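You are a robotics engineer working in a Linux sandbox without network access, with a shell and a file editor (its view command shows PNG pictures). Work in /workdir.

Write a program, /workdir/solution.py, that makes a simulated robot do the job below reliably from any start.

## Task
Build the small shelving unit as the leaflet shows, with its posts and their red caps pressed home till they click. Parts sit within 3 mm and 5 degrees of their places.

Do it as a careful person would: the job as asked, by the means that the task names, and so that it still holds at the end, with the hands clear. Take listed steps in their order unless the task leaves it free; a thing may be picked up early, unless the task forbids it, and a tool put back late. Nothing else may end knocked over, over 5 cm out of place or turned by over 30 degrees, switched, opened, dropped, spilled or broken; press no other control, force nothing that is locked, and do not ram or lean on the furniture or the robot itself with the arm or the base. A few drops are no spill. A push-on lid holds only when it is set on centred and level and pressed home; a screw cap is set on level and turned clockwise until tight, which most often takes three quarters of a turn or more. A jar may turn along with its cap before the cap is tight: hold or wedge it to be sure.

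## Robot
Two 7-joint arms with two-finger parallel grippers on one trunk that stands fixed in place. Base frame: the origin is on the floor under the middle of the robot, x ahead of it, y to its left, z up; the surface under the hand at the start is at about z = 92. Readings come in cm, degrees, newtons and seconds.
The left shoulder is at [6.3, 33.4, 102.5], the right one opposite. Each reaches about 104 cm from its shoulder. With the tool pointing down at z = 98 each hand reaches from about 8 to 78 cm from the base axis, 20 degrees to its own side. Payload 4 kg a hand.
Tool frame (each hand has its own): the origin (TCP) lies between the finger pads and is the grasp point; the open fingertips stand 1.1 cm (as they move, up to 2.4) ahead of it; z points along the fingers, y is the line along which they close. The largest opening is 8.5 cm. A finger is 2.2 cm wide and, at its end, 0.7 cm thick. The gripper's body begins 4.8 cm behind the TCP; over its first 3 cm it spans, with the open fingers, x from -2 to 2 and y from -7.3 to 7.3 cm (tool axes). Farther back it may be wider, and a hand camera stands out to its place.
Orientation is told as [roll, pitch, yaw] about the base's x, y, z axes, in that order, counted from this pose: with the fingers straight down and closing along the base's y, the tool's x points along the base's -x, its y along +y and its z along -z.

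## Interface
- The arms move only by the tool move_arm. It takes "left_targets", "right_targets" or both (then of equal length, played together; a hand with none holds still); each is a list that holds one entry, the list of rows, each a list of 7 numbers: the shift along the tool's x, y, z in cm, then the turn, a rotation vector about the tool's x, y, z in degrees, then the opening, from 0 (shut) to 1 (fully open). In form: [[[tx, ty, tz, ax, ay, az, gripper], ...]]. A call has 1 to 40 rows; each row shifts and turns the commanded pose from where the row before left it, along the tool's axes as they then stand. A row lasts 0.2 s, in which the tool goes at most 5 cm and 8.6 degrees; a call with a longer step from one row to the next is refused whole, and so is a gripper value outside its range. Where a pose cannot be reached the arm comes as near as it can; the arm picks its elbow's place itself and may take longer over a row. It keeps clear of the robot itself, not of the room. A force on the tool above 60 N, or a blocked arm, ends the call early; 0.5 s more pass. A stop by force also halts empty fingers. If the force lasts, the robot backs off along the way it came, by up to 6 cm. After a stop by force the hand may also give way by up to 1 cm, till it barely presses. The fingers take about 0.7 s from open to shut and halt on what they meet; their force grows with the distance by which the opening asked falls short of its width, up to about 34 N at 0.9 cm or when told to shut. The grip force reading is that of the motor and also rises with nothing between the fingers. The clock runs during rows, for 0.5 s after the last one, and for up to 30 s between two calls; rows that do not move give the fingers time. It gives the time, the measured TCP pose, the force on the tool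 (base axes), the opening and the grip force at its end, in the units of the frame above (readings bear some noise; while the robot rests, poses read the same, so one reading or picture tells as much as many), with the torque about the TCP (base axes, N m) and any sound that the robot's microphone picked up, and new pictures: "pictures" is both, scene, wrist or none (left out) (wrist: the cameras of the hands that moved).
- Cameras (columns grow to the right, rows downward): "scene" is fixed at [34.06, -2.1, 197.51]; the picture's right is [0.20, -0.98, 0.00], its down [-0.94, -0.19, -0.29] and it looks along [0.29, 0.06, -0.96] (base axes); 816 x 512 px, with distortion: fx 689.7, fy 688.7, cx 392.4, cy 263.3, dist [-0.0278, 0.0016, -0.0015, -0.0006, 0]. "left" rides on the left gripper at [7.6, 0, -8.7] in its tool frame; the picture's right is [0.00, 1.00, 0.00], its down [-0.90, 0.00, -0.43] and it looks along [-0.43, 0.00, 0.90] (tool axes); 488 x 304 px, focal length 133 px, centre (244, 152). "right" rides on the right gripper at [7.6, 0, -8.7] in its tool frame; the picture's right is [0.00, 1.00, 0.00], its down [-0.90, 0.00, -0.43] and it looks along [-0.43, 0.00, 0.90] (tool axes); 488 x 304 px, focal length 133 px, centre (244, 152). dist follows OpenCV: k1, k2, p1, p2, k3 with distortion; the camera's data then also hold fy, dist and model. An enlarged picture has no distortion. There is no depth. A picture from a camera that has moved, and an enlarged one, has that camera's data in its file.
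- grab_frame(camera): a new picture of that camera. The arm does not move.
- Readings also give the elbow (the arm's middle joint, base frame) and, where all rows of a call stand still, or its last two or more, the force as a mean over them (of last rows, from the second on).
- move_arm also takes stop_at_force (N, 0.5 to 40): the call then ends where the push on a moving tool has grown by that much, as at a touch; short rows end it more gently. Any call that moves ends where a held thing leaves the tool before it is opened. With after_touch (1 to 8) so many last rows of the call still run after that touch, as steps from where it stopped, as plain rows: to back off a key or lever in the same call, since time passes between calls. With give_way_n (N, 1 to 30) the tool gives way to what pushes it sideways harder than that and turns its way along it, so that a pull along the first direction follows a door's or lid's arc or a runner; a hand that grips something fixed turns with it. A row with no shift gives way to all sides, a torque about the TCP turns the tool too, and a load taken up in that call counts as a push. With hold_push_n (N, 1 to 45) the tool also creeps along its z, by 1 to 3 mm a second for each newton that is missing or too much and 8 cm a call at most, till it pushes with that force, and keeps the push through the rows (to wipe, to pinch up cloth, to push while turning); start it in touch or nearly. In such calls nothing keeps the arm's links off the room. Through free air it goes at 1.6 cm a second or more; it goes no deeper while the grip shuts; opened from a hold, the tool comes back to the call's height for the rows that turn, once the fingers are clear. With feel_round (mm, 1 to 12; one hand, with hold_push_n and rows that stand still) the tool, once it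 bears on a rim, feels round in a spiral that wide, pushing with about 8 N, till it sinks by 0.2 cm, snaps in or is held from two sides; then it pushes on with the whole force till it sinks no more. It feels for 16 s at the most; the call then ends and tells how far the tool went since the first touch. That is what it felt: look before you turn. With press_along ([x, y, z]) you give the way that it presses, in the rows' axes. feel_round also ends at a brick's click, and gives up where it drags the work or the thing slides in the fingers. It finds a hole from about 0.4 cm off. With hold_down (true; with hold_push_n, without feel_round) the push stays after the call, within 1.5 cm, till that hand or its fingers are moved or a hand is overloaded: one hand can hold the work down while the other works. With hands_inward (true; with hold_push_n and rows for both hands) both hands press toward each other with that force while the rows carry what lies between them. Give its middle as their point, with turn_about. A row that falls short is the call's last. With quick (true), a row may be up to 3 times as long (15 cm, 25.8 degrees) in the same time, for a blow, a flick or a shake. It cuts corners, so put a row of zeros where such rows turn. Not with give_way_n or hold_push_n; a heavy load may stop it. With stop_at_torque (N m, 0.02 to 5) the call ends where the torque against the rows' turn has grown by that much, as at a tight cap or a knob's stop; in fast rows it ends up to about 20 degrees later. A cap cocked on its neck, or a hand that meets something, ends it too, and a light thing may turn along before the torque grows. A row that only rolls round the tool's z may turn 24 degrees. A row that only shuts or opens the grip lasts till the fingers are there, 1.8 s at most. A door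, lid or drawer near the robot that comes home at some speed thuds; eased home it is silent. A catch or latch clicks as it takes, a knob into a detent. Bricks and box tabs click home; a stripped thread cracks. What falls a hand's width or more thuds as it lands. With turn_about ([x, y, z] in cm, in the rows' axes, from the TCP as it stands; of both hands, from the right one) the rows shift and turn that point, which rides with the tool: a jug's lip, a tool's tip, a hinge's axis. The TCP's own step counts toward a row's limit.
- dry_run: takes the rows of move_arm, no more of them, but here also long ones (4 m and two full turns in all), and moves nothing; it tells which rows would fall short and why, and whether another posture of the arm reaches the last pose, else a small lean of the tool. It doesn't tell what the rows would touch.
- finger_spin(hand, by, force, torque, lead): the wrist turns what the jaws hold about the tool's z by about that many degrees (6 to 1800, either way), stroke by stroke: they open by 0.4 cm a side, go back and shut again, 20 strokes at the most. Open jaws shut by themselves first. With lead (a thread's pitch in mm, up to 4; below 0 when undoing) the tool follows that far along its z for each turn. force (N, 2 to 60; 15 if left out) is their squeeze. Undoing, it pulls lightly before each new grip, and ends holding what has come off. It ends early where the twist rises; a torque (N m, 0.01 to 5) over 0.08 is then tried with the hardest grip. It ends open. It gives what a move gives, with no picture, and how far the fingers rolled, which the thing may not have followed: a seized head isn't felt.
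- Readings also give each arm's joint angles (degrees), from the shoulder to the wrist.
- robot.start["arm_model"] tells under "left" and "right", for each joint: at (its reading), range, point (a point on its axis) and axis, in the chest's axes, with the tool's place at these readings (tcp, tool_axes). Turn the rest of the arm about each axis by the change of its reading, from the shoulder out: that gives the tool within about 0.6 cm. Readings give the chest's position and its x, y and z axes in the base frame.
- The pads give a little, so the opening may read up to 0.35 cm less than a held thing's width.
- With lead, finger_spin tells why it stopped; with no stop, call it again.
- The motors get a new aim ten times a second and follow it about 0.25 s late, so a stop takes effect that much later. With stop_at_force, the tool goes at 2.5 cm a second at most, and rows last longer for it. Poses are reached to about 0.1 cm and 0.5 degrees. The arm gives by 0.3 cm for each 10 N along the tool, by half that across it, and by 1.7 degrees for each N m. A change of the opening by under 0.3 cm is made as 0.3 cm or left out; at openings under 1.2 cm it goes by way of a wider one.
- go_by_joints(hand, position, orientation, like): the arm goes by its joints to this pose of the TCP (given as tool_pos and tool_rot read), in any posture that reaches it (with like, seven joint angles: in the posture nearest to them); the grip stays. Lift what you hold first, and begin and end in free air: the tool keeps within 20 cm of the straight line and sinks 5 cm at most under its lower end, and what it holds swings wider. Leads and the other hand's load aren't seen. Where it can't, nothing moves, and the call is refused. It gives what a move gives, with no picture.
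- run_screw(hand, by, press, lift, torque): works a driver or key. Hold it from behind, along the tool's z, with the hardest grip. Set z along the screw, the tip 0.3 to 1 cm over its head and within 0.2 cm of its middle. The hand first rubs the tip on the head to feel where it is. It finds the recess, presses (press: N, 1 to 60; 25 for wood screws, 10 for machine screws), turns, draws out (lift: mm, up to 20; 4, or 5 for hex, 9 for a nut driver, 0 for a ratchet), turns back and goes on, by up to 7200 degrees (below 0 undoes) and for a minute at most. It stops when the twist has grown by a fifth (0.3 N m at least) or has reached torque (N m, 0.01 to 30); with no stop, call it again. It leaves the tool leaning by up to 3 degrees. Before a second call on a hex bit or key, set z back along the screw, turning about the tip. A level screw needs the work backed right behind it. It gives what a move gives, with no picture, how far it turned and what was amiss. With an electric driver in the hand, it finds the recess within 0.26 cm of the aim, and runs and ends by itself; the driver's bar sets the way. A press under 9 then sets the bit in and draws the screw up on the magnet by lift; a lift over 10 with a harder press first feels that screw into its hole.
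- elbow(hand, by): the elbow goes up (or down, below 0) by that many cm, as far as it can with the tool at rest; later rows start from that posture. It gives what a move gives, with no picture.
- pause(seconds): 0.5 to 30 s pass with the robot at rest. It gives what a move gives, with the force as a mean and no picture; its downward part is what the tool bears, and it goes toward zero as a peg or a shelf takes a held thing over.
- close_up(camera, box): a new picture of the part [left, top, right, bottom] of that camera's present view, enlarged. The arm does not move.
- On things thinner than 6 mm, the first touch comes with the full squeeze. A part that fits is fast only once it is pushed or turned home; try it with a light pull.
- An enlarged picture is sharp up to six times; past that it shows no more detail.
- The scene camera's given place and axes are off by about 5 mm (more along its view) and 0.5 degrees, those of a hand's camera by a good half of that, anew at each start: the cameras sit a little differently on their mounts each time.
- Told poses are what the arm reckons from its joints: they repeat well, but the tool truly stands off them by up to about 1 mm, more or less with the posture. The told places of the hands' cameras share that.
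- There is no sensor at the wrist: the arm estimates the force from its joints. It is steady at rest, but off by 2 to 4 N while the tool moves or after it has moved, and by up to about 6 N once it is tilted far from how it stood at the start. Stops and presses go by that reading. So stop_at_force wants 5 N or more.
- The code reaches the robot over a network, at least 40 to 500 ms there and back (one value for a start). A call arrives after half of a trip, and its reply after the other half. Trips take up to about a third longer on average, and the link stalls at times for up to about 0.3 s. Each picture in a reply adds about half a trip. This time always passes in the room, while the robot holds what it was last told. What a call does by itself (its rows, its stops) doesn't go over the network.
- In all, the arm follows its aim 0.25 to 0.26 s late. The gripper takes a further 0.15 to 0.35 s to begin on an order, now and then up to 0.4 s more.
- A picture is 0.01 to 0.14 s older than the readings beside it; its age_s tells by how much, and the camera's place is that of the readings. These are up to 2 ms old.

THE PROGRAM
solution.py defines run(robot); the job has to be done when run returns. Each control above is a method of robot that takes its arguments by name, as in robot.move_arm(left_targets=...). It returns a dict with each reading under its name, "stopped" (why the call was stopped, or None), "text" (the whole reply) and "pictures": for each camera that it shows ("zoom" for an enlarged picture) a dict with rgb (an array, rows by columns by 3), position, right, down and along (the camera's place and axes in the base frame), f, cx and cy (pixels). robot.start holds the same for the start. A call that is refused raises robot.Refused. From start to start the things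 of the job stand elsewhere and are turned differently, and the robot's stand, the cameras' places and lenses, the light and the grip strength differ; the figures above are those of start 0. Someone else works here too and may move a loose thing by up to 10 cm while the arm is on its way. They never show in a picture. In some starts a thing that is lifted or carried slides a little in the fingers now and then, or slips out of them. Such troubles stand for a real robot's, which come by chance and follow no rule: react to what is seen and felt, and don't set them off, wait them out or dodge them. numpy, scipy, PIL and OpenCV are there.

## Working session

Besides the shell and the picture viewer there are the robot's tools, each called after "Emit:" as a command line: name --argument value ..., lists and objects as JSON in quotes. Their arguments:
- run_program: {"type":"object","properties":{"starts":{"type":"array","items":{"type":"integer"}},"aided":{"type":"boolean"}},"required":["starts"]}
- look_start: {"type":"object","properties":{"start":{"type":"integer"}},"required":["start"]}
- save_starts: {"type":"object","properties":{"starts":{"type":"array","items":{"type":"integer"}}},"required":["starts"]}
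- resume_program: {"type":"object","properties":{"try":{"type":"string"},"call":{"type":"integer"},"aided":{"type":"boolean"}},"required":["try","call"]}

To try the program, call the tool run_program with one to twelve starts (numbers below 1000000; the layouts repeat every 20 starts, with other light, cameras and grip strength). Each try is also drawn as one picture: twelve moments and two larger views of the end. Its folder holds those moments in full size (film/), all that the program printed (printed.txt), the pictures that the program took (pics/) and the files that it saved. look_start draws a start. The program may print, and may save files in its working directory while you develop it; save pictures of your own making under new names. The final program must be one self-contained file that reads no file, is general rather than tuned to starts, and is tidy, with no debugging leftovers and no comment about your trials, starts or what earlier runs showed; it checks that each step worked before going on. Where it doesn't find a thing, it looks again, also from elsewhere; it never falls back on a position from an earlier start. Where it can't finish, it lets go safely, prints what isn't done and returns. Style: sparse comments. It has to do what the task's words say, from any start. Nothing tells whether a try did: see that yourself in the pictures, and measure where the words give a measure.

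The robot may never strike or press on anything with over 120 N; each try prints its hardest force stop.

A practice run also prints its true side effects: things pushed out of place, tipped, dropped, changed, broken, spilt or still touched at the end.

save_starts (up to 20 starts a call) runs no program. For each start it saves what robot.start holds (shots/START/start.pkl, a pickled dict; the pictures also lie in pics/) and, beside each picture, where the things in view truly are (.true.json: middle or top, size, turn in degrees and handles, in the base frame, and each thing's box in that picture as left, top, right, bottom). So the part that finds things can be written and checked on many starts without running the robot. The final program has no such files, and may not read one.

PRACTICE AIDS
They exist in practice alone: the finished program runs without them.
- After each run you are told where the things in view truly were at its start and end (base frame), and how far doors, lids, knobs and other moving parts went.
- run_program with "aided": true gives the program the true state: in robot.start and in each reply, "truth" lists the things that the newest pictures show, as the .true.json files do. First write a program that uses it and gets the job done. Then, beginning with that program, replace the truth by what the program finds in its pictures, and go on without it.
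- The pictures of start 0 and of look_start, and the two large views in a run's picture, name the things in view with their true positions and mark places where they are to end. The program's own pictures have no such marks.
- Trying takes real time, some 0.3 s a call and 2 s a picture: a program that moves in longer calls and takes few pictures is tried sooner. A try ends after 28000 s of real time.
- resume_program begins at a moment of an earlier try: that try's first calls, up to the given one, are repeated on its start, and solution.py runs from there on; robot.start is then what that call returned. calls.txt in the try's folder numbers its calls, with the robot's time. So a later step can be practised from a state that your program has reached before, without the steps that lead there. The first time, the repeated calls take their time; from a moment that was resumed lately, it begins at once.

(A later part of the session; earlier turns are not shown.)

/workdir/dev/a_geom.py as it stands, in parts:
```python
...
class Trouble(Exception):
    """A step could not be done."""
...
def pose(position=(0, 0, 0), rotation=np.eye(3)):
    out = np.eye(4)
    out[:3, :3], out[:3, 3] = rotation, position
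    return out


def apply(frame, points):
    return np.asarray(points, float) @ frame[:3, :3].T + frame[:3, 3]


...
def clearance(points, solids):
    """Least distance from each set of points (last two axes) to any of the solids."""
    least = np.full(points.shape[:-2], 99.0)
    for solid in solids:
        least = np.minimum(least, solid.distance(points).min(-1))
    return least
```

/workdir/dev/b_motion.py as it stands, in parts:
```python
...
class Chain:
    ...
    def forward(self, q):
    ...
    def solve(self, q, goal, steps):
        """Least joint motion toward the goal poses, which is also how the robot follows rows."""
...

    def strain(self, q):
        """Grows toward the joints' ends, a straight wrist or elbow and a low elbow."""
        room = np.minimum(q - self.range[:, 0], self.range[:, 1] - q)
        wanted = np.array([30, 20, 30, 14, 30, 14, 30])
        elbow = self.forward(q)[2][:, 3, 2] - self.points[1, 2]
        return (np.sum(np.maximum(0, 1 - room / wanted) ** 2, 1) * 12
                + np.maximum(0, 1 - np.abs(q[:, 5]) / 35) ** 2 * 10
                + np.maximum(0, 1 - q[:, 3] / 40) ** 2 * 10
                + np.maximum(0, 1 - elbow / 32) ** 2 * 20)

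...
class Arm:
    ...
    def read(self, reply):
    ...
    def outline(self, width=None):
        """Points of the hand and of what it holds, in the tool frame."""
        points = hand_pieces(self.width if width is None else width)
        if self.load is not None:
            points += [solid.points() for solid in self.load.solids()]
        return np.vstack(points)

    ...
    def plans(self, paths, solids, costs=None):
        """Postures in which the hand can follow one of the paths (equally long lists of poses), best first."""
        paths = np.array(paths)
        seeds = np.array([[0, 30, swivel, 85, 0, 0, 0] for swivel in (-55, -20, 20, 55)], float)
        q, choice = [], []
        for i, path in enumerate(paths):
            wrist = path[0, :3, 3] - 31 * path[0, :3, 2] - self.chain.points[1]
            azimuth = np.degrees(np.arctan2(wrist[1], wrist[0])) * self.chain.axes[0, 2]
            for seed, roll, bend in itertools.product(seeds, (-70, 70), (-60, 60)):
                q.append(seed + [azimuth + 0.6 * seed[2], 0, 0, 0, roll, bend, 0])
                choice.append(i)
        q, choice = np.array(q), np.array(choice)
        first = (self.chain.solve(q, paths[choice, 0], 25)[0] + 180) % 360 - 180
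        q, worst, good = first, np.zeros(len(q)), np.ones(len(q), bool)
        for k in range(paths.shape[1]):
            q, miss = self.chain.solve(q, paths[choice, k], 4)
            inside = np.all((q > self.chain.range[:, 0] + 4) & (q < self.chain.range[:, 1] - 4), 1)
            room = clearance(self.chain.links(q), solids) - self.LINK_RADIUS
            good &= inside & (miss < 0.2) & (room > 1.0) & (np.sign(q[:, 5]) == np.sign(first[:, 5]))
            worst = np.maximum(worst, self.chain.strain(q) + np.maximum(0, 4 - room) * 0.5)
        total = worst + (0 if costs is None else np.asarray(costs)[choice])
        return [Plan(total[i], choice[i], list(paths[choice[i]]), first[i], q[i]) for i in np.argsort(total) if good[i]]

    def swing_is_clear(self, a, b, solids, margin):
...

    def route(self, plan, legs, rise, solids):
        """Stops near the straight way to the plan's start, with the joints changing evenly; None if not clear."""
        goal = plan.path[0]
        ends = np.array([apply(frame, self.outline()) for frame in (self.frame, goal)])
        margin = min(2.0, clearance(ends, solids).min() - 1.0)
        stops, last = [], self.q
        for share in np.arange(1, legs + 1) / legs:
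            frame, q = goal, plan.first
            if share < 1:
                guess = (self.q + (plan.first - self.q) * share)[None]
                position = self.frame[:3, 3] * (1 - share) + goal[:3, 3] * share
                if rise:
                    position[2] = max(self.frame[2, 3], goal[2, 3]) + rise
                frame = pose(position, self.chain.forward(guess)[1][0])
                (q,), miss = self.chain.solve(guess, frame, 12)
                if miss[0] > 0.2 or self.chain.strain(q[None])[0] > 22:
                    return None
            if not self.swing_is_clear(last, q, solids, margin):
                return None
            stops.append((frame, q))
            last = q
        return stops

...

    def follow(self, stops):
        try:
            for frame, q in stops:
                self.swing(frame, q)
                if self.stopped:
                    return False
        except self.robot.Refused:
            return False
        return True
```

```bash
cd /workdir; python3 - <<'E'
s=open('dev/b_motion.py').read()
s=s.replace('''        """Grows toward the joints' ends, a straight wrist or elbow and a low elbow."""''','''        """Grows toward the joints' ends, a straight wrist or elbow and a low or twisted elbow."""''')
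s=s.replace('''                + np.maximum(0, 1 - np.abs(q[:, 5]) / 35) ** 2 * 10''','''                + np.maximum(0, 1 - q[:, 5] / 35) ** 2 * 10 + (q[:, 2] / 55) ** 2''')
s=s.replace('''        seeds = np.array([[0, 30, swivel, 85, 0, 0, 0] for swivel in (-55, -20, 20, 55)], float)
''','')
s=s.replace('''            for seed, roll, bend in itertools.product(seeds, (-70, 70), (-60, 60)):
                q.append(seed + [azimuth + 0.6 * seed[2], 0, 0, 0, roll, bend, 0])
''','''            for swivel, roll in itertools.product((-55, -25, 0, 25, 55), (-60, 60)):
                q.append([azimuth + 0.6 * swivel, 30, swivel, 85, roll, 65, 0])
''')
s=s.replace(''' & (np.sign(q[:, 5]) == np.sign(first[:, 5]))''',''' & (q[:, 5] > 10)''')
a=s.index('    def route(');b=s.index('    def follow(')
s=s[:a]+'''    def route(self, plan, legs, detour, solids):
        """Stops on a bowed way to the plan's start, with the joints changing evenly; None if it isn't clear."""
        goal = plan.path[0]
        ends = np.array([apply(frame, self.outline()) for frame in (self.frame, goal)])
        margin = min(2.0, clearance(ends, solids).min() - 1.0)
        stops, last = [], self.q
        for share in np.arange(1, legs + 1) / legs:
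            frame, q = goal, plan.first
            if share < 1:
                guess = (self.q + (plan.first - self.q) * share)[None]
                position = self.frame[:3, 3] * (1 - share) + goal[:3, 3] * share
                position += np.sqrt(np.sin(np.pi * share)) * np.array([-detour[0], 0, detour[1]])
                frame = pose(position, self.chain.forward(guess)[1][0])
                (q,), miss = self.chain.solve(guess, frame, 12)
                if miss[0] > 0.2 or not self.chain.inside(q[None])[0]:
                    return None
            if not self.swing_is_clear(last, q, solids, margin):
                return None
            stops.append((frame, q))
            last = q
        return stops

    def travel(self, plans, solids):
        """Goes by the joints to the start of the best plan that can be reached clear of everything."""
        ways = [(1, (0, 0)), (3, (0, 0)), (4, (3, 3)), (5, (0, 8)), (5, (10, 4)), (5, (8, 12)), (6, (20, 5)), (6, (18, 16))]
        for _ in range(2):
            plans = sorted(plans, key=lambda p: p.cost + np.abs(p.first - self.q).sum() / 100)
            for group in (plans[:3], plans[3:40:4]):
                for (legs, detour), plan in itertools.product(ways, group):
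                    stops = self.route(plan, legs, detour, solids)
                    if stops and self.follow(stops):
                        return plan
        raise Trouble(f"the {self.side} arm finds no clear way")

'''+s[b:]
s=s.replace('''    def strain(self, q):''','''    def inside(self, q):
        return np.all((q > self.range[:, 0] + 4) & (q < self.range[:, 1] - 4), 1) & (q[:, 3] > 14)

    def strain(self, q):''')
s=s.replace('''            inside = np.all((q > self.chain.range[:, 0] + 4) & (q < self.chain.range[:, 1] - 4), 1)
''','').replace("good &= inside & ","good &= self.chain.inside(q) & ")
open('dev/b_motion.py','w').write(s)
E
cat dev/a_geom.py dev/b_motion.py dev/x_stat.py dev/z_log.py > solution.py; cd /tmp; time python3 /workdir/dev/fake.py > /tmp/fake.txt 2>&1; grep -v '#' /tmp/fake.txt | grep -v -e '^down' -e '^press' -e '^held' | tail -20; grep -c 'go ' /tmp/fake.txt; grep 'go ' /tmp/fake.txt | awk '{print}' | cut -c1-150 | sed 's/F \[.*q \[/q [/; s/dq.*//; s/0s go//' | head -150
```

```text
cpu 14 pictures 0 calls 397
100
  #1  l [42.0, 40.0, 126.0] [0.0, 15.0, 180.0] q [-7, -1, 7, 70, -4, 97, 13] 
  #2  r [42.0, -40.0, 126.0] [0.0, 15.0, 180.0] q [-30, 0, -16, 69, -4, 97, 14] 
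  #4  r [46.53, -24.38, 119.86] [-2.06, 13.99, -178.12] q [-1, 5, -15, 76, 2, 86, -11] 
  #5  r [51.06, -8.75, 113.72] [-1.72, 13.44, -174.92] q [24, 18, -9, 70, 8, 80, -28] 
  #6  r [55.59, 6.87, 107.58] [0.0, 15.0, -170.0] q [41, 37, -4, 50, 11, 80, -35] 
  #8  r [60.25, -1.92, 104.66] [-0.0, 35.0, -100.0] q [11, 33, -6, 72, -32, 63, 76] 
  #10  r [56.9, 2.08, 103.69] [-2.19, 8.19, -132.55] q [30, 39, -5, 53, -1, 81, 14] 
  #11  r [53.56, 6.08, 102.73] [17.1, 16.68, -160.43] q [48, 40, -7, 58, 28, 80, -40] 
  #12  r [50.21, 10.08, 101.76] [0.0, 50.0, 170.0] q [62, 35, -6, 84, 61, 64, -107] 
  #14  r [59.99, 2.47, 107.91] [0.0, 12.0, -110.0] q [29, 43, -2, 39, -7, 89, 39] 
  #16  r [54.73, -20.0, 117.16] [0.0, 18.0, 180.0] q [29, 14, 15, 71, 1, 79, -15] 
  #18  r [49.38, -24.96, 117.73] [0.0, 35.0, -160.0] q [20, -7, 14, 99, -8, 54, 17] 
  #20  r [42.0, -40.0, 126.0] [0.0, 15.0, 180.0] q [0, -1, 14, 70, -3, 97, 13] 
  #21  l [55.59, 9.13, 107.58] [0.0, 15.0, 170.0] q [36, 23, 12, 75, -1, 69, -15] 
  #23  l [60.25, 17.92, 104.66] [0.0, 35.0, 100.0] q [4, 30, 11, 77, -42, 75, 97] 
  #25  l [56.9, 13.92, 103.69] [2.96, -0.95, 140.3] q [21, 35, 4, 60, -5, 88, 22] 
  #26  l [53.56, 9.92, 102.73] [-23.73, 13.41, 167.81] q [39, 30, -4, 76, 30, 77, -40] 
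  #27  l [50.21, 5.92, 101.76] [0.0, 50.0, -170.0] q [50, 20, -8, 111, 70, 52, -115] 
  #29  l [59.99, 13.53, 107.91] [0.0, 12.0, 110.0] q [14, 32, -1, 59, -9, 83, 56] 
  #31  l [55.98, 35.0, 115.57] [0.0, 15.0, 180.0] q [4, 15, 10, 71, -4, 79, 5] 
  #33  l [42.0, 40.0, 126.0] [0.0, 15.0, 180.0] q [0, -1, 14, 70, -3, 97, 13] 
  #34  r [52.33, -30.3, 126.0] [13.31, 24.5, 173.18] q [17, 9, -1, 64, 22, 90, -24] 
  #35  r [62.66, -20.61, 126.0] [16.04, 42.9, 173.56] q [27, 18, -8, 62, 43, 79, -47] 
  #36  r [72.99, -10.91, 126.0] [0.0, 60.0, 170.0] q [24, 25, -16, 64, 58, 56, -65] 
  #45  r [66.49, 16.91, 126.0] [0.0, 60.0, -170.0] q [47, 39, -15, 41, 56, 61, -56] 
  #56  r [73.1, -16.87, 126.0] [0.0, 60.0, 140.0] q [33, 39, -7, 39, 63, 85, -74] 
  #65  r [66.51, -0.82, 126.0] [0.0, 60.0, 160.0] q [45, 34, -9, 49, 62, 79, -75] 
  #76  r [73.1, -23.07, 126.0] [0.0, 60.0, 140.0] q [26, 33, -9, 51, 62, 79, -76] 
  #85  r [56.48, 17.0, 126.0] [0.0, 60.0, 180.0] q [60, 36, -10, 46, 62, 76, -71] 
  #96  r [73.17, -29.2, 126.0] [0.0, 60.0, 130.0] q [23, 36, -7, 45, 63, 84, -76] 
  #105  r [56.55, -0.74, 126.0] [0.0, 60.0, 150.0] q [57, 32, -5, 53, 63, 93, -85] 
  #116  r [51.7, -13.83, 126.0] [20.52, 35.62, 164.83] q [45, 23, -2, 51, 43, 105, -57] 
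  #117  r [46.85, -26.91, 126.0] [14.09, 16.35, 170.14] q [23, 10, -1, 59, 22, 104, -29] 
  #118  r [42.0, -40.0, 126.0] [0.0, 15.0, 180.0] q [-7, -1, 7, 70, -4, 97, 13] 
  #119  l [47.66, 23.0, 123.93] [-12.32, 22.67, -173.98] q [35, 7, 6, 69, 22, 92, -34] 
  #120  l [53.32, 6.0, 121.87] [-15.28, 41.76, -177.15] q [57, 20, 7, 67, 40, 83, -60] 
  #121  l [58.98, -11.0, 119.8] [0.0, 60.0, 180.0] q [63, 28, 7, 69, 55, 57, -79] 
  #130  l [61.57, -1.52, 119.8] [-10.65, 25.03, 160.32] q [42, 37, 7, 32, 14, 91, -18] 
  #131  l [64.15, 7.97, 119.8] [10.49, 23.77, 143.84] q [17, 34, 7, 37, -23, 91, 23] 
  #132  l [66.74, 17.45, 119.8] [0.0, 60.0, 120.0] q [-6, 24, 5, 77, -64, 68, 90] 
  #139  l [42.0, 40.0, 126.0] [0.0, 15.0, 180.0] q [-7, -1, 7, 70, -4, 97, 13] 
  #140  r [47.66, -32.37, 123.93] [13.34, 23.51, 167.1] q [10, 4, -8, 73, 24, 90, -31] 
  #141  r [53.33, -24.74, 121.87] [16.27, 43.79, 167.51] q [21, 7, -17, 85, 47, 77, -63] 
  #142  r [58.99, -17.11, 119.8] [0.0, 60.0, 170.0] q [21, 6, -18, 102, 66, 47, -85] 
  #151  r [61.57, -11.89, 119.8] [6.81, 33.59, -167.42] q [19, 18, -15, 68, 23, 66, -25] 
  #152  r [64.16, -6.67, 119.8] [-7.43, 33.07, -146.96] q [12, 25, -8, 57, -12, 69, 18] 
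  #153  r [66.74, -1.45, 119.8] [0.0, 60.0, -120.0] q [5, 24, -7, 76, -56, 48, 76] 
  #160  r [64.16, -8.71, 119.8] [-8.5, 31.23, -149.0] q [10, 25, -9, 56, -13, 72, 18] 
  #161  r [61.59, -15.96, 119.8] [7.41, 30.87, -172.64] q [16, 18, -14, 66, 24, 71, -26] 
  #162  r [59.01, -23.22, 119.8] [0.0, 60.0, 160.0] q [19, 6, -17, 102, 66, 53, -89] 
  #171  r [56.51, 16.82, 119.8] [0.0, 60.0, -160.0] q [48, 25, -15, 76, 64, 45, -73] 
  #178  r [59.01, -29.42, 119.8] [0.0, 60.0, 160.0] q [5, 1, -20, 106, 65, 43, -83] 
  #187  r [56.49, -1.09, 119.8] [0.0, 60.0, -170.0] q [33, 9, -19, 97, 66, 41, -80] 
  #194  r [51.66, -14.06, 121.87] [15.89, 45.24, -179.36] q [34, 8, -17, 85, 49, 75, -64] 
  #195  r [46.83, -27.03, 123.93] [13.32, 25.19, 173.52] q [17, 2, -10, 75, 25, 88, -34] 
  #196  r [42.0, -40.0, 126.0] [0.0, 15.0, 180.0] q [-7, -1, 7, 70, -4, 97, 13] 
  #197  l [64.3, 23.1, 119.25] [0.0, 15.0, 180.0] q [16, 31, 11, 40, -4, 95, -7] 
  #206  l [57.0, 6.7, 119.25] [0.0, 15.0, 90.0] q [14, 39, -21, 27, 0, 109, 60] 
  #213  l [42.0, 40.0, 126.0] [0.0, 15.0, 180.0] q [-7, -1, 7, 70, -4, 97, 13] 
  #214  r [42.0, -40.0, 126.0] [0.0, 15.0, 180.0] q [-7, -1, 7, 70, -4, 97, 13] 
  #215  l [50.0, 23.0, 124.51] [-8.77, 22.98, -176.62] q [27, 8, 2, 67, 18, 89, -28] 
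  #216  l [58.01, 6.0, 123.03] [-10.62, 38.46, -178.38] q [49, 22, 7, 58, 32, 80, -48] 
  #217  l [66.01, -11.0, 121.54] [0.0, 55.0, 180.0] q [55, 36, 7, 49, 41, 61, -59] 
  #226  l [58.51, -5.31, 124.61] [-9.65, 36.77, 165.57] q [51, 31, 6, 40, 24, 83, -33] 
  #227  l [56.59, 0.38, 125.44] [-4.54, 24.11, 154.94] q [39, 29, 5, 35, 6, 94, -10] 
  #228  l [56.75, 6.08, 125.44] [5.58, 23.37, 142.88] q [23, 25, 3, 41, -13, 93, 15] 
  #229  l [59.0, 11.77, 124.61] [11.45, 35.59, 130.1] q [5, 22, 1, 53, -34, 87, 46] 
  #230  l [66.83, 17.46, 121.54] [0.0, 55.0, 110.0] q [-9, 31, 0, 58, -54, 82, 83] 
  #237  l [42.0, 40.0, 126.0] [0.0, 15.0, 180.0] q [-7, -1, 7, 70, -4, 97, 13] 
  #238  r [50.04, -32.29, 124.51] [11.31, 17.6, 164.26] q [15, 11, 2, 61, 18, 97, -27] 
  #239  r [58.08, -24.59, 123.03] [15.69, 34.47, 153.98] q [31, 22, 2, 56, 36, 94, -55] 
  #240  r [66.12, -16.88, 121.54] [0.0, 55.0, 140.0] q [39, 29, 1, 60, 54, 80, -83] 
  #249  r [66.36, -11.74, 121.54] [9.68, 22.4, -178.5] q [28, 42, -1, 18, 20, 104, -21] 
  #250  r [66.59, -6.6, 121.54] [-9.03, 23.48, -145.31] q [16, 43, -3, 16, -14, 101, 14] 
  #251  r [66.83, -1.46, 121.54] [0.0, 55.0, -110.0] q [5, 31, -7, 59, -47, 66, 70] 
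  #258  r [66.59, -8.67, 121.54] [-8.76, 24.13, -147.12] q [13, 39, -4, 25, -13, 96, 15] 
  #259  r [66.36, -15.88, 121.54] [9.13, 23.61, 179.57] q [23, 35, -4, 31, 21, 96, -23] 
  #260  r [66.12, -23.08, 121.54] [0.0, 55.0, 140.0] q [31, 24, -3, 69, 56, 75, -83] 
  #269  r [56.52, 16.91, 121.54] [0.0, 55.0, -170.0] q [53, 30, -14, 60, 56, 63, -68] 
  #276  r [66.18, -29.22, 121.54] [0.0, 55.0, 130.0] q [26, 26, -3, 66, 56, 80, -85] 
  #285  r [56.54, -0.83, 121.54] [0.0, 55.0, 160.0] q [54, 25, -4, 68, 57, 79, -85] 
  #292  r [51.69, -13.89, 123.03] [16.21, 34.69, 166.87] q [43, 18, -3, 62, 39, 95, -59] 
  #293  r [46.85, -26.94, 124.51] [11.76, 17.49, 170.35] q [22, 8, -1, 65, 20, 98, -30] 
  #294  r [42.0, -40.0, 126.0] [0.0, 15.0, 180.0] q [-7, -1, 7, 70, -4, 97, 13] 
  #295  l [64.3, 38.1, 119.25] [0.0, 15.0, 180.0] q [-3, 29, 8, 42, -6, 94, 8] 
  #304  l [57.0, 6.7, 119.25] [0.0, 15.0, 90.0] q [14, 39, -21, 27, 0, 109, 60] 
  #311  l [42.0, 40.0, 126.0] [0.0, 15.0, 180.0] q [-7, -1, 7, 70, -4, 97, 13] 
  #312  r [52.46, -10.54, 118.96] [0.0, 40.0, 140.0] q [56, 22, 13, 66, 35, 88, -84] 
  #321  r [57.1, -1.48, 118.96] [1.67, 33.3, 164.27] q [52, 28, 11, 52, 24, 83, -58] 
  #322  r [61.74, 7.58, 118.96] [-0.48, 33.18, -172.96] q [48, 35, 9, 41, 13, 77, -34] 
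  #323  r [66.38, 16.64, 118.96] [0.0, 40.0, -150.0] q [45, 43, 8, 30, 2, 68, -11] 
  #334  r [52.64, -16.58, 118.96] [0.0, 40.0, 120.0] q [52, 26, 17, 60, 33, 98, -92] 
  #343  r [66.33, -0.76, 118.96] [0.0, 40.0, 160.0] q [45, 39, 7, 37, 30, 83, -59] 
  #354  r [52.64, -22.78, 118.96] [0.0, 40.0, 120.0] q [46, 20, 15, 69, 35, 92, -91] 
  #363  r [56.3, 16.88, 118.96] [0.0, 40.0, -170.0] q [57, 36, 2, 42, 28, 73, -47] 
  #374  r [52.46, -29.14, 118.96] [0.0, 40.0, 140.0] q [33, 5, 6, 88, 38, 73, -74] 
  #383  r [56.3, -0.88, 118.96] [0.0, 40.0, 170.0] q [49, 22, 0, 66, 35, 72, -64] 
  #394  r [51.53, -13.92, 121.31] [7.75, 28.11, 172.03] q [38, 13, 0, 68, 26, 85, -47] 
  #395  r [46.77, -26.96, 123.65] [6.18, 18.06, 174.41] q [18, 4, 1, 70, 13, 91, -22] 
  #396  r [42.0, -40.0, 126.0] [0.0, 15.0, 180.0] q [-7, -1, 7, 70, -4, 97, 13] 
real	0m15.206s
user	0m14.949s
sys	0m0.380s
```

Emit:
run_program --starts '[1,7,12]' --aided true

```text
start 1: the program crashed; ended at 218 s after 129 calls; force stops 0; side effects: none; picture: runs/010_start1/film.png
truly, at the start (base frame, cm): short spacer middle [59.5, -11.0, 95.4], turned -90.0 degrees; short spacer middle [59.5, -17.2, 95.4], turned -90.0 degrees; short spacer middle [59.5, -23.4, 95.4], turned -90.0 degrees; short spacer middle [59.5, -29.6, 95.4], turned -90.0 degrees; basket shelf middle [63.0, 28.1, 94.3], turned 0.0 degrees; long spacer middle [66.5, -11.0, 96.4], turned -90.0 degrees; long spacer middle [66.5, -17.2, 96.4], turned -90.0 degrees; long spacer middle [66.5, -23.4, 96.4], turned -90.0 degrees; long spacer middle [66.5, -29.6, 96.4], turned -90.0 degrees; basket shelf middle [63.0, 43.1, 94.3], turned 0.0 degrees; steel post middle [73.5, -11.0, 102.7], turned -90.0 degrees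; steel post middle [73.5, -17.2, 102.7], turned -90.0 degrees; steel post middle [73.5, -23.4, 102.7], turned -90.0 degrees; steel post middle [73.5, -29.6, 102.7], turned -90.0 degrees; post cap middle [53.0, -11.0, 94.1], turned -90.0 degrees; post cap middle [53.0, -17.2, 94.1], turned -90.0 degrees
truly, at the end (base frame, cm): short spacer middle [59.5, -11.0, 95.4], turned -90.0 degrees; short spacer middle [59.5, -17.2, 95.4], turned -90.0 degrees; short spacer middle [59.5, -23.4, 95.4], turned -90.0 degrees; short spacer middle [59.5, -29.6, 95.4], turned -90.0 degrees; basket shelf middle [63.0, 28.1, 94.3], turned 0.0 degrees; long spacer middle [66.5, -11.0, 96.4], turned -90.0 degrees; long spacer middle [66.5, -17.2, 96.4], turned -90.0 degrees; long spacer middle [66.5, -23.4, 96.4], turned -90.0 degrees; long spacer middle [66.5, -29.6, 96.4], turned -90.0 degrees; basket shelf middle [63.0, 43.1, 94.3], turned 0.0 degrees; steel post middle [75.6, 23.6, 93.8], turned 5.0 degrees; steel post middle [67.0, 17.0, 103.5], turned -49.0 degrees; steel post middle [67.0, -1.0, 103.5], turned -67.0 degrees; steel post middle [57.0, 17.0, 103.5], turned -43.0 degrees; post cap middle [53.0, -11.0, 94.1], turned -90.0 degrees; post cap middle [53.0, -17.2, 94.1], turned -90.0 degrees
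46, 48, 78, -72]   
EVENT moved post 3 top [ 73.5 -29.6 102.7] {'name': 'steel post', 'centre': [67.0, -1.0, 103.5], 'size': [1.2, 1.2, 19.0], 'yaw': -67.0, 'tilt': 0, 'foot_top_z': [94.0, 113.0]}
  #117 209s mo r [73.2, -29.27, 126.04] [-0.3, 59.8, 129.9] F [-0.3, 3.4, 0.0] w 3.2 0.2 q [32, 36, 15, 46, 48, 78, -72]   
  #118 211s go r [66.54, -0.75, 126.03] [-0.1, 59.9, 159.8] F [-0.6, 1.7, 0.8] w 3.2 0.1 q [53, 34, 8, 49, 51, 74, -71] dq 1  
  #119 212s mo r [66.56, -0.83, 126.03] [-0.2, 59.9, 159.8] F [-0.7, 1.7, 0.8] w 3.2 0.1 q [53, 34, 8, 49, 51, 74, -71]   
EVENT moved post 3 top [ 67.   -1.  102.7] {'name': 'steel post', 'centre': [67.0, -1.0, 103.5], 'size': [1.2, 1.2, 19.0], 'yaw': -67.0, 'tilt': 0, 'foot_top_z': [94.0, 113.0]}
  #121 212s mo r [66.56, -0.83, 126.02] [-0.1, 59.9, 159.8] F [-0.6, 1.6, 0.8] w 3.2 0.1 q [53, 34, 8, 49, 51, 74, -71]   
  #122 214s go r [66.56, -0.82, 126.02] [-0.1, 59.9, 159.8] F [-0.7, 1.7, 0.8] w 3.2 0.1 q [53, 34, 8, 49, 51, 74, -71] dq 1  
  #123 214s mo r [66.56, -0.82, 126.02] [-0.1, 59.9, 159.8] F [-0.7, 1.7, 0.9] w 3.2 0.2 q [53, 34, 8, 49, 51, 74, -71]   
EVENT moved post 3 top [ 67.   -1.  102.7] {'name': 'steel post', 'centre': [67.0, -1.0, 103.5], 'size': [1.2, 1.2, 19.0], 'yaw': -67.0, 'tilt': 0, 'foot_top_z': [94.0, 113.0]}
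  #125 215s mo r [66.56, -0.83, 126.02] [-0.1, 59.9, 159.8] F [-0.7, 1.7, 0.9] w 3.2 0.0 q [53, 34, 8, 49, 51, 74, -71]   
  #126 216s go r [66.56, -0.83, 126.02] [-0.1, 59.9, 159.8] F [-0.7, 1.7, 0.8] w 3.2 0.1 q [53, 34, 8, 49, 51, 74, -71] dq 1  
  #127 217s mo r [66.56, -0.83, 126.02] [-0.1, 59.9, 159.8] F [-0.7, 1.7, 0.8] w 3.2 0.0 q [53, 34, 8, 49, 51, 74, -71]   
EVENT moved post 3 top [ 67.   -1.  102.7] {'name': 'steel post', 'centre': [67.0, -1.0, 103.5], 'size': [1.2, 1.2, 19.0], 'yaw': -67.0, 'tilt': 0, 'foot_top_z': [94.0, 113.0]}
  #129 218s mo r [66.56, -0.83, 126.02] [-0.1, 59.9, 159.8] F [-0.7, 1.7, 0.8] w 3.2 0.1 q [53, 34, 8, 49, 51, 74, -71]   
cpu 7 pictures 38 calls 129
Traceback (most recent call last):
  File "solution.py", line 540, in run
    _run(r)
    ~~~~^^^
  File "solution.py", line 494, in run
    mid = apply(arm.frame, arm.load.middle)
                           ^^^^^^^^^^^^^^^
AttributeError: 'NoneType' object has no attribute 'middle'

start 7: the program crashed; ended at 771 s after 343 calls; force stops 0; side effects: none; picture: runs/010_start7/film.png
truly, at the start (base frame, cm): short spacer middle [59.5, -11.0, 95.4], turned -90.0 degrees; short spacer middle [59.5, -17.2, 95.4], turned -90.0 degrees; short spacer middle [59.5, -23.4, 95.4], turned -90.0 degrees; short spacer middle [59.5, -29.6, 95.4], turned -90.0 degrees; basket shelf middle [63.0, 28.1, 94.3], turned 0.0 degrees; long spacer middle [66.5, -11.0, 96.4], turned -90.0 degrees; long spacer middle [66.5, -17.2, 96.4], turned -90.0 degrees; long spacer middle [66.5, -23.4, 96.4], turned -90.0 degrees; long spacer middle [66.5, -29.6, 96.4], turned -90.0 degrees; basket shelf middle [63.0, 43.1, 94.3], turned 0.0 degrees; steel post middle [73.5, -11.0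, 102.7], turned -90.0 degrees; steel post middle [73.5, -17.2, 102.7], turned -90.0 degrees; steel post middle [73.5, -23.4, 102.7], turned -90.0 degrees; steel post middle [73.5, -29.6, 102.7], turned -90.0 degrees; post cap middle [53.0, -11.0, 94.1], turned -90.0 degrees; post cap middle [53.0, -17.2, 94.1], turned -90.0 degrees
truly, at the end (base frame, cm): short spacer middle [57.0, 17.0, 98.4], turned -50.0 degrees; short spacer middle [57.0, -0.9, 98.4], turned -61.0 degrees; basket shelf middle [62.0, 8.0, 101.8], turned -90.0 degrees; long spacer middle [67.0, -1.0, 106.1], turned 20.0 degrees; long spacer middle [57.0, 17.0, 106.1], turned -50.0 degrees; long spacer middle [57.0, -1.0, 106.1], turned -59.0 degrees; basket shelf middle [62.0, 8.1, 110.5], turned -90.0 degrees; steel post middle [67.0, -1.0, 103.5], turned -80.0 degrees; steel post middle [57.0, 17.0, 103.5], turned -50.0 degrees; steel post middle [57.0, -1.0, 103.5], turned -70.0 degrees; post cap middle [67.0, 17.0, 112.7], turned -20.0 degrees; post cap middle [67.0, -1.0, 112.7], turned -50.0 degrees; post cap middle [53.0, -23.4, 94.1], turned -90.0 degrees; post cap middle [53.0, -29.6, 94.1], turned -90.0 degrees; mug middle [33.5, 54.3, 95.8], turned 168.0 degrees; can of soup middle [42.8, -54.0, 97.5], turned -70.0 degrees
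5, 16, 90, 33, 67, -115]   
  #329 744s mo r [52.64, -16.62, 96.01] [0.1, 40.2, 120.0] F [-5.2, 2.5, 2.5] w 1.87 36.0 q [53, 35, 16, 90, 33, 67, -115]   
  #330 748s mo r [52.73, -16.57, 118.93] [0.1, 40.1, 120.0] F [-6.2, 3.1, 1.6] w 1.87 35.9 q [52, 26, 17, 60, 33, 98, -92]   
  #331 751s go r [66.4, -0.68, 118.91] [0.1, 40.0, 159.9] F [-3.9, 2.6, 1.0] w 1.87 36.8 q [46, 39, 8, 36, 30, 84, -58] dq 1  
  #332 752s mo r [66.29, -0.73, 117.3] [0.1, 40.0, 159.9] F [-2.2, 4.8, 1.2] w 1.87 35.8 q [46, 38, 8, 41, 30, 80, -61]   
held cap 1 [ 0.04  0.08 -0.04] 0 -50.0
  #334 756s mo r [66.35, -0.76, 114.77] [0.0, 40.1, 159.8] F [-4.8, 2.4, 4.0] w 1.87 36.4 q [46, 38, 8, 48, 30, 76, -64]  {'stop_at_force': 10} ['STOP 7 (right force on the tool changed']
down cap 1 0.17
  #335 758s mo r [66.31, -0.79, 114.75] [-0.6, 40.7, 159.5] F [-3.8, 3.1, 11.2] w 1.87 35.4 q [47, 37, 8, 49, 31, 74, -64]  {'hold_push_n': 12} 
  #336 760s mo r [66.26, -0.82, 114.62] [-0.9, 40.9, 159.4] F [-4.5, 2.9, 16.3] w 1.87 35.5 q [47, 37, 8, 50, 31, 74, -65]  {'hold_push_n': 18} ['heard: snap']
press cap 1 18 1 0.02
  #337 762s mo r [66.25, -0.81, 114.61] [-0.8, 40.9, 159.5] F [-3.6, 3.1, 2.9] w 2.88 0.0 q [47, 37, 8, 50, 31, 74, -65]   
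  #338 763s mo r [66.49, -0.68, 117.64] [0.8, 39.0, 160.6] F [-3.8, 0.5, 1.2] w 2.88 0.2 q [45, 40, 8, 38, 29, 83, -58]   
  #340 767s go r [52.6, -22.8, 118.99] [0.0, 40.1, 120.2] F [-3.3, 4.3, 0.9] w 2.88 0.1 q [47, 20, 16, 70, 35, 92, -91] dq 1  
  #341 769s mo r [52.62, -22.76, 118.99] [0.0, 40.1, 119.9] F [-4.0, 3.7, 1.7] w 3.89 0.2 q [47, 20, 16, 69, 35, 92, -91]   
EVENT moved cap 2 top [ 53.  -23.4  94.1] {'name': 'post cap', 'centre': [67.0, -1.0, 112.7], 'size': [1.9, 1.9, 1.8], 'yaw': -50.0, 'tilt': 0, 'foot_top_z': [111.8, 113.6]}
  #343 770s mo r [52.62, -22.76, 118.98] [0.0, 40.1, 119.9] F [-3.9, 3.8, 1.8] w 3.89 0.1 q [47, 20, 16, 69, 35, 92, -91]   
cpu 18 pictures 93 calls 343
Traceback (most recent call last):
  File "solution.py", line 540, in run
    _run(r)
    ~~~~^^^
  File "solution.py", line 465, in run
    plan = arm.travel(plans, solids(arm)); arm.grip(dia + 2.0)
  File "solution.py", line 375, in travel
    raise Trouble(f"the {self.side} arm finds no clear way")
<run_path>.Trouble: the right arm finds no clear way

start 12: the program crashed; ended at 726 s after 341 calls; force stops 0; side effects: none; picture: runs/010_start12/film.png
truly, at the start (base frame, cm): short spacer middle [59.5, -11.0, 95.4], turned -90.0 degrees; short spacer middle [59.5, -17.2, 95.4], turned -90.0 degrees; short spacer middle [59.5, -23.4, 95.4], turned -90.0 degrees; short spacer middle [59.5, -29.6, 95.4], turned -90.0 degrees; basket shelf middle [63.0, 28.1, 94.3], turned 0.0 degrees; long spacer middle [66.5, -11.0, 96.4], turned -90.0 degrees; long spacer middle [66.5, -17.2, 96.4], turned -90.0 degrees; long spacer middle [66.5, -23.4, 96.4], turned -90.0 degrees; long spacer middle [66.5, -29.6, 96.4], turned -90.0 degrees; basket shelf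 middle [63.0, 43.1, 94.3], turned 0.0 degrees; steel post middle [73.5, -11.0, 102.7], turned -90.0 degrees; steel post middle [73.5, -17.2, 102.7], turned -90.0 degrees; steel post middle [73.5, -23.4, 102.7], turned -90.0 degrees; steel post middle [73.5, -29.6, 102.7], turned -90.0 degrees; post cap middle [53.0, -11.0, 94.1], turned -90.0 degrees; post cap middle [53.0, -17.2, 94.1], turned -90.0 degrees
truly, at the end (base frame, cm): short spacer middle [67.0, -1.0, 98.4], turned -19.0 degrees; short spacer middle [57.0, 17.0, 98.4], turned -51.0 degrees; short spacer middle [57.0, -1.0, 98.4], turned -61.0 degrees; basket shelf middle [62.0, 8.0, 101.8], turned -90.0 degrees; long spacer middle [67.0, -1.0, 106.1], turned 32.0 degrees; long spacer middle [57.0, 16.9, 106.1], turned -49.0 degrees; long spacer middle [57.0, -1.0, 106.1], turned -60.0 degrees; basket shelf middle [62.1, 8.0, 110.5], turned -90.0 degrees; steel post middle [67.0, -1.0, 103.5], turned -65.0 degrees; steel post middle [57.0, 17.0, 103.5], turned -45.0 degrees; steel post middle [57.0, -1.0, 103.5], turned -73.0 degrees; post cap middle [67.0, 17.0, 112.7], turned -19.0 degrees; post cap middle [67.0, -1.0, 112.7], turned -50.0 degrees; post cap middle [53.0, -23.4, 94.1], turned -90.0 degrees; post cap middle [53.0, -29.6, 94.1], turned -90.0 degrees; mug middle [33.6, 54.3, 95.8], turned 168.0 degrees
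00.91] [0.0, 40.0, 119.9] F [0.2, 2.5, -2.1] w 3.93 0.0 q [53, 31, 17, 86, 32, 73, -110]   
  #326 702s mo r [52.68, -16.61, 95.92] [0.1, 40.0, 119.9] F [0.1, 1.6, -3.7] w 3.93 0.0 q [53, 35, 17, 90, 33, 67, -114]   
  #328 704s mo r [52.67, -16.6, 95.95] [0.0, 39.9, 119.9] F [0.2, 1.5, -3.7] w 1.89 28.3 q [53, 35, 17, 90, 33, 67, -114]   
  #329 707s mo r [52.63, -16.66, 119.0] [0.0, 39.9, 119.9] F [-1.5, -0.1, -3.5] w 1.89 29.0 q [52, 26, 18, 60, 32, 98, -92]   
  #330 710s go r [66.39, -0.74, 118.92] [-0.1, 40.0, 159.9] F [2.6, 2.8, -3.6] w 1.89 29.0 q [46, 39, 8, 37, 29, 83, -58] dq 1  
  #331 712s mo r [66.3, -0.8, 117.28] [-0.1, 40.0, 159.9] F [1.9, 1.5, -4.8] w 1.89 28.6 q [46, 38, 8, 42, 29, 80, -60]   
held cap 1 [-0.07  0.04 -0.02] 0 -50.0
  #333 714s mo r [66.38, -0.8, 114.71] [-0.6, 40.4, 159.5] F [1.7, 2.8, 3.6] w 1.89 29.1 q [47, 37, 9, 49, 30, 74, -64]  {'stop_at_force': 10} 
down cap 1 0.13
  #334 716s mo r [66.34, -0.77, 114.57] [-1.2, 40.6, 159.2] F [0.4, 2.7, 9.6] w 1.89 29.1 q [47, 37, 9, 50, 30, 73, -65]  {'hold_push_n': 12} ['heard: snap']
press cap 1 12 1 -0.01
  #335 718s mo r [66.33, -0.75, 114.56] [-1.2, 40.6, 159.3] F [0.8, 2.3, -4.6] w 2.88 0.1 q [47, 37, 9, 50, 30, 73, -64]   
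  #336 720s mo r [66.44, -0.73, 117.6] [1.2, 39.4, 160.9] F [1.7, 1.8, -3.5] w 2.88 0.0 q [46, 40, 8, 38, 29, 82, -58]   
  #338 723s go r [52.57, -22.83, 118.97] [0.0, 39.8, 120.2] F [0.8, 0.8, -1.5] w 2.88 0.1 q [47, 20, 16, 69, 34, 92, -90] dq 1  
  #339 725s mo r [52.6, -22.79, 118.95] [0.2, 39.8, 120.3] F [0.8, 0.8, -1.7] w 3.87 0.1 q [47, 20, 16, 69, 34, 92, -90]   
EVENT moved cap 2 top [ 53.  -23.4  94.1] {'name': 'post cap', 'centre': [67.0, -1.0, 112.7], 'size': [1.9, 1.9, 1.8], 'yaw': -50.0, 'tilt': 0, 'foot_top_z': [111.8, 113.6]}
  #341 726s mo r [52.6, -22.79, 118.95] [0.1, 39.8, 120.3] F [0.8, 0.8, -1.7] w 3.87 0.1 q [47, 20, 16, 69, 34, 92, -90]   
cpu 18 pictures 93 calls 341
Traceback (most recent call last):
  File "solution.py", line 540, in run
    _run(r)
    ~~~~^^^
  File "solution.py", line 465, in run
    plan = arm.travel(plans, solids(arm)); arm.grip(dia + 2.0)
  File "solution.py", line 375, in travel
    raise Trouble(f"the {self.side} arm finds no clear way")
<run_path>.Trouble: the right arm finds no clear way
```

```bash
cd /workdir; for s in 1 7 12; do echo == $s; grep -v '^  #' runs/010_start$s/printed.txt | grep -v -e '^  ' -e Trace | cut -c1-230 | head -62 | paste -sd'|' | sed 's/short spacer/ss/g; s/long spacer/ls/g'; grep -e REFUSED -e 'left the' -e thud runs/010_start$s/printed.txt | cut -c1-250; done
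```

```text
== 1
EVENT lost post 0 tool at [ 66.5  16.9 126. ] {'name': 'steel post', 'centre': [73.5, -17.2, 102.7], 'size': [1.2, 1.2, 19.0], 'yaw': -90.0, 'tilt': 0, 'foot_top_z': [93.2, 112.2]}|held post 0 [-0.03  0.04 -0.04] 0 -49.0|down post 0 0.09|press post 0 24 1 -0.02|EVENT moved post 1 top [ 73.5 -17.2 102.7] {'name': 'steel post', 'centre': [73.5, -23.4, 102.7], 'size': [1.2, 1.2, 19.0], 'yaw': -90.0, 'tilt': 0, 'foot_top_z': [93.2, 112.2]}|held post 1 [-0.01 -0.03 -0.01] 0 -67.0|down post 1 0.13|press post 1 18 1 0.05|EVENT moved post 2 top [ 73.5 -23.4 102.7] {'name': 'steel post', 'centre': [73.5, -29.6, 102.7], 'size': [1.2, 1.2, 19.0], 'yaw': -90.0, 'tilt': 0, 'foot_top_z': [93.2, 112.2]}|held post 2 [ 0.04  0.05 -0.09] 0 -43.0|down post 2 0.13|press post 2 18 1 -0.01|EVENT moved post 3 top [ 73.5 -29.6 102.7] {'name': 'steel post', 'centre': [67.0, -1.0, 103.5], 'size': [1.2, 1.2, 19.0], 'yaw': -67.0, 'tilt': 0, 'foot_top_z': [94.0, 113.0]}|EVENT moved post 3 top [ 67.   -1.  102.7] {'name': 'steel post', 'centre': [67.0, -1.0, 103.5], 'size': [1.2, 1.2, 19.0], 'yaw': -67.0, 'tilt': 0, 'foot_top_z': [94.0, 113.0]}|EVENT moved post 3 top [ 67.   -1.  102.7] {'name': 'steel post', 'centre': [67.0, -1.0, 103.5], 'size': [1.2, 1.2, 19.0], 'yaw': -67.0, 'tilt': 0, 'foot_top_z': [94.0, 113.0]}|EVENT moved post 3 top [ 67.   -1.  102.7] {'name': 'steel post', 'centre': [67.0, -1.0, 103.5], 'size': [1.2, 1.2, 19.0], 'yaw': -67.0, 'tilt': 0, 'foot_top_z': [94.0, 113.0]}|cpu 7 pictures 38 calls 129|AttributeError: 'NoneType' object has no attribute 'middle'
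  #45 113s go r [68.82, 10.88, 126.12] [0.1, 59.5, -174.5] F [-2.8, 3.2, -0.2] w 0.0 36.1 q [43, 36, -14, 46, 56, 60, -57] dq 5  ['heard: thud, thud', 'stopped (right held thing left the tool; the comm']
== 7
held post 0 [ 0.09 -0.01 -0.03] 0 -70.0|down post 0 0.07|press post 0 18 1 -0.02|held post 1 [ 0.09  0.02 -0.01] 0 -80.0|down post 1 0.09|press post 1 18 1 -0.01|held post 2 [0.02 0.07 0.03] 0 -50.0|down post 2 0.2|press post 2 18 1 0.08|held post 3 [0.05 0.07 0.18] 0 -70.0|down post 3 0.24|press post 3 18 1 0.14|held ss 0 [-0.03 -0.02  0.07] 0 -150.0|down ss 0 0.06|held ss 1 [ 0.14  0.08 -0.07] 0 -20.0|down ss 1 -0.04|held ss 2 [ 0.12  0.14 -0.02] 0 -50.0|down ss 2 0.09|held ss 3 [0.02 0.09 0.02] 0 -61.0|down ss 3 0.05|held shelf 0 [ 0.01  0.01 -0.08] 1 -90.0|down shelf 0 -0.07|held ls 0 [ 0.06  0.02 -0.06] 0 -150.0|down ls 0 -0.04|held ls 1 [ 0.02  0.06 -0.07] 0 20.0|down ls 1 -0.03|held ls 2 [ 0.07  0.08 -0.09] 0 -50.0|down ls 2 -0.07|held ls 3 [-0.02  0.15  0.04] 0 -59.0|down ls 3 0.06|held shelf 0 [ 0.03 -0.04 -0.06] 0 -90.0|down shelf 0 -0.04|held cap 0 [ 0.05 -0.04  0.01] 0 -20.0|down cap 0 0.07|press cap 0 18 1 -0.04|held cap 1 [ 0.04  0.08 -0.04] 0 -50.0|down cap 1 0.17|press cap 1 18 1 0.02|EVENT moved cap 2 top [ 53.  -23.4  94.1] {'name': 'post cap', 'centre': [67.0, -1.0, 112.7], 'size': [1.9, 1.9, 1.8], 'yaw': -50.0, 'tilt': 0, 'foot_top_z': [111.8, 113.6]}|cpu 18 pictures 93 calls 343|<run_path>.Trouble: the right arm finds no clear way
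== 12
held post 0 [-0.   -0.12  0.02] 0 -70.0|down post 0 0.15|press post 0 18 1 0.03|EVENT slid post 1 [ 0.   -0.11 -1.32] 0 -65.0|down post 1 0.02|press post 1 12 1 -0.08|EVENT slid post 2 [ 0.01 -0.1  -1.06] 1 -45.0|down post 2 0.19|press post 2 18 1 0.07|held post 3 [ 0.   -0.07 -0.18] 0 -73.0|down post 3 0.09|press post 3 18 1 -0.04|held ss 0 [-0.07  0.08 -0.05] 0 -150.0|down ss 0 -0.01|held ss 1 [ 0.06 -0.01 -0.08] 0 -20.0|down ss 1 -0.06|held ss 2 [ 0.03 -0.1  -0.08] 0 -51.0|down ss 2 -0.0|held ss 3 [ 0.02 -0.11 -0.1 ] 0 -61.0|down ss 3 -0.1|held shelf 0 [ 0.09 -0.01 -0.18] 1 -90.0|down shelf 0 -0.14|held ls 0 [-0.01  0.11 -0.09] 0 -150.0|down ls 0 -0.05|held ls 1 [-0.12 -0.11 -0.01] 0 32.0|down ls 1 -0.01|held ls 2 [-0.04 -0.03  0.01] 0 -50.0|down ls 2 0.02|held ls 3 [ 0.02 -0.05  0.03] 0 -60.0|down ls 3 0.05|held shelf 0 [ 0.04  0.04 -0.09] 0 -90.0|down shelf 0 -0.08|EVENT slid cap 0 [-0.08 -0.02 -0.29] 0 -20.0|down cap 0 -0.16|press cap 0 18 1 -0.3|held cap 1 [-0.07  0.04 -0.02] 0 -50.0|down cap 1 0.13|press cap 1 12 1 -0.01|EVENT moved cap 2 top [ 53.  -23.4  94.1] {'name': 'post cap', 'centre': [67.0, -1.0, 112.7], 'size': [1.9, 1.9, 1.8], 'yaw': -50.0, 'tilt': 0, 'foot_top_z': [111.8, 113.6]}|cpu 18 pictures 93 calls 341|<run_path>.Trouble: the right arm finds no clear way
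```

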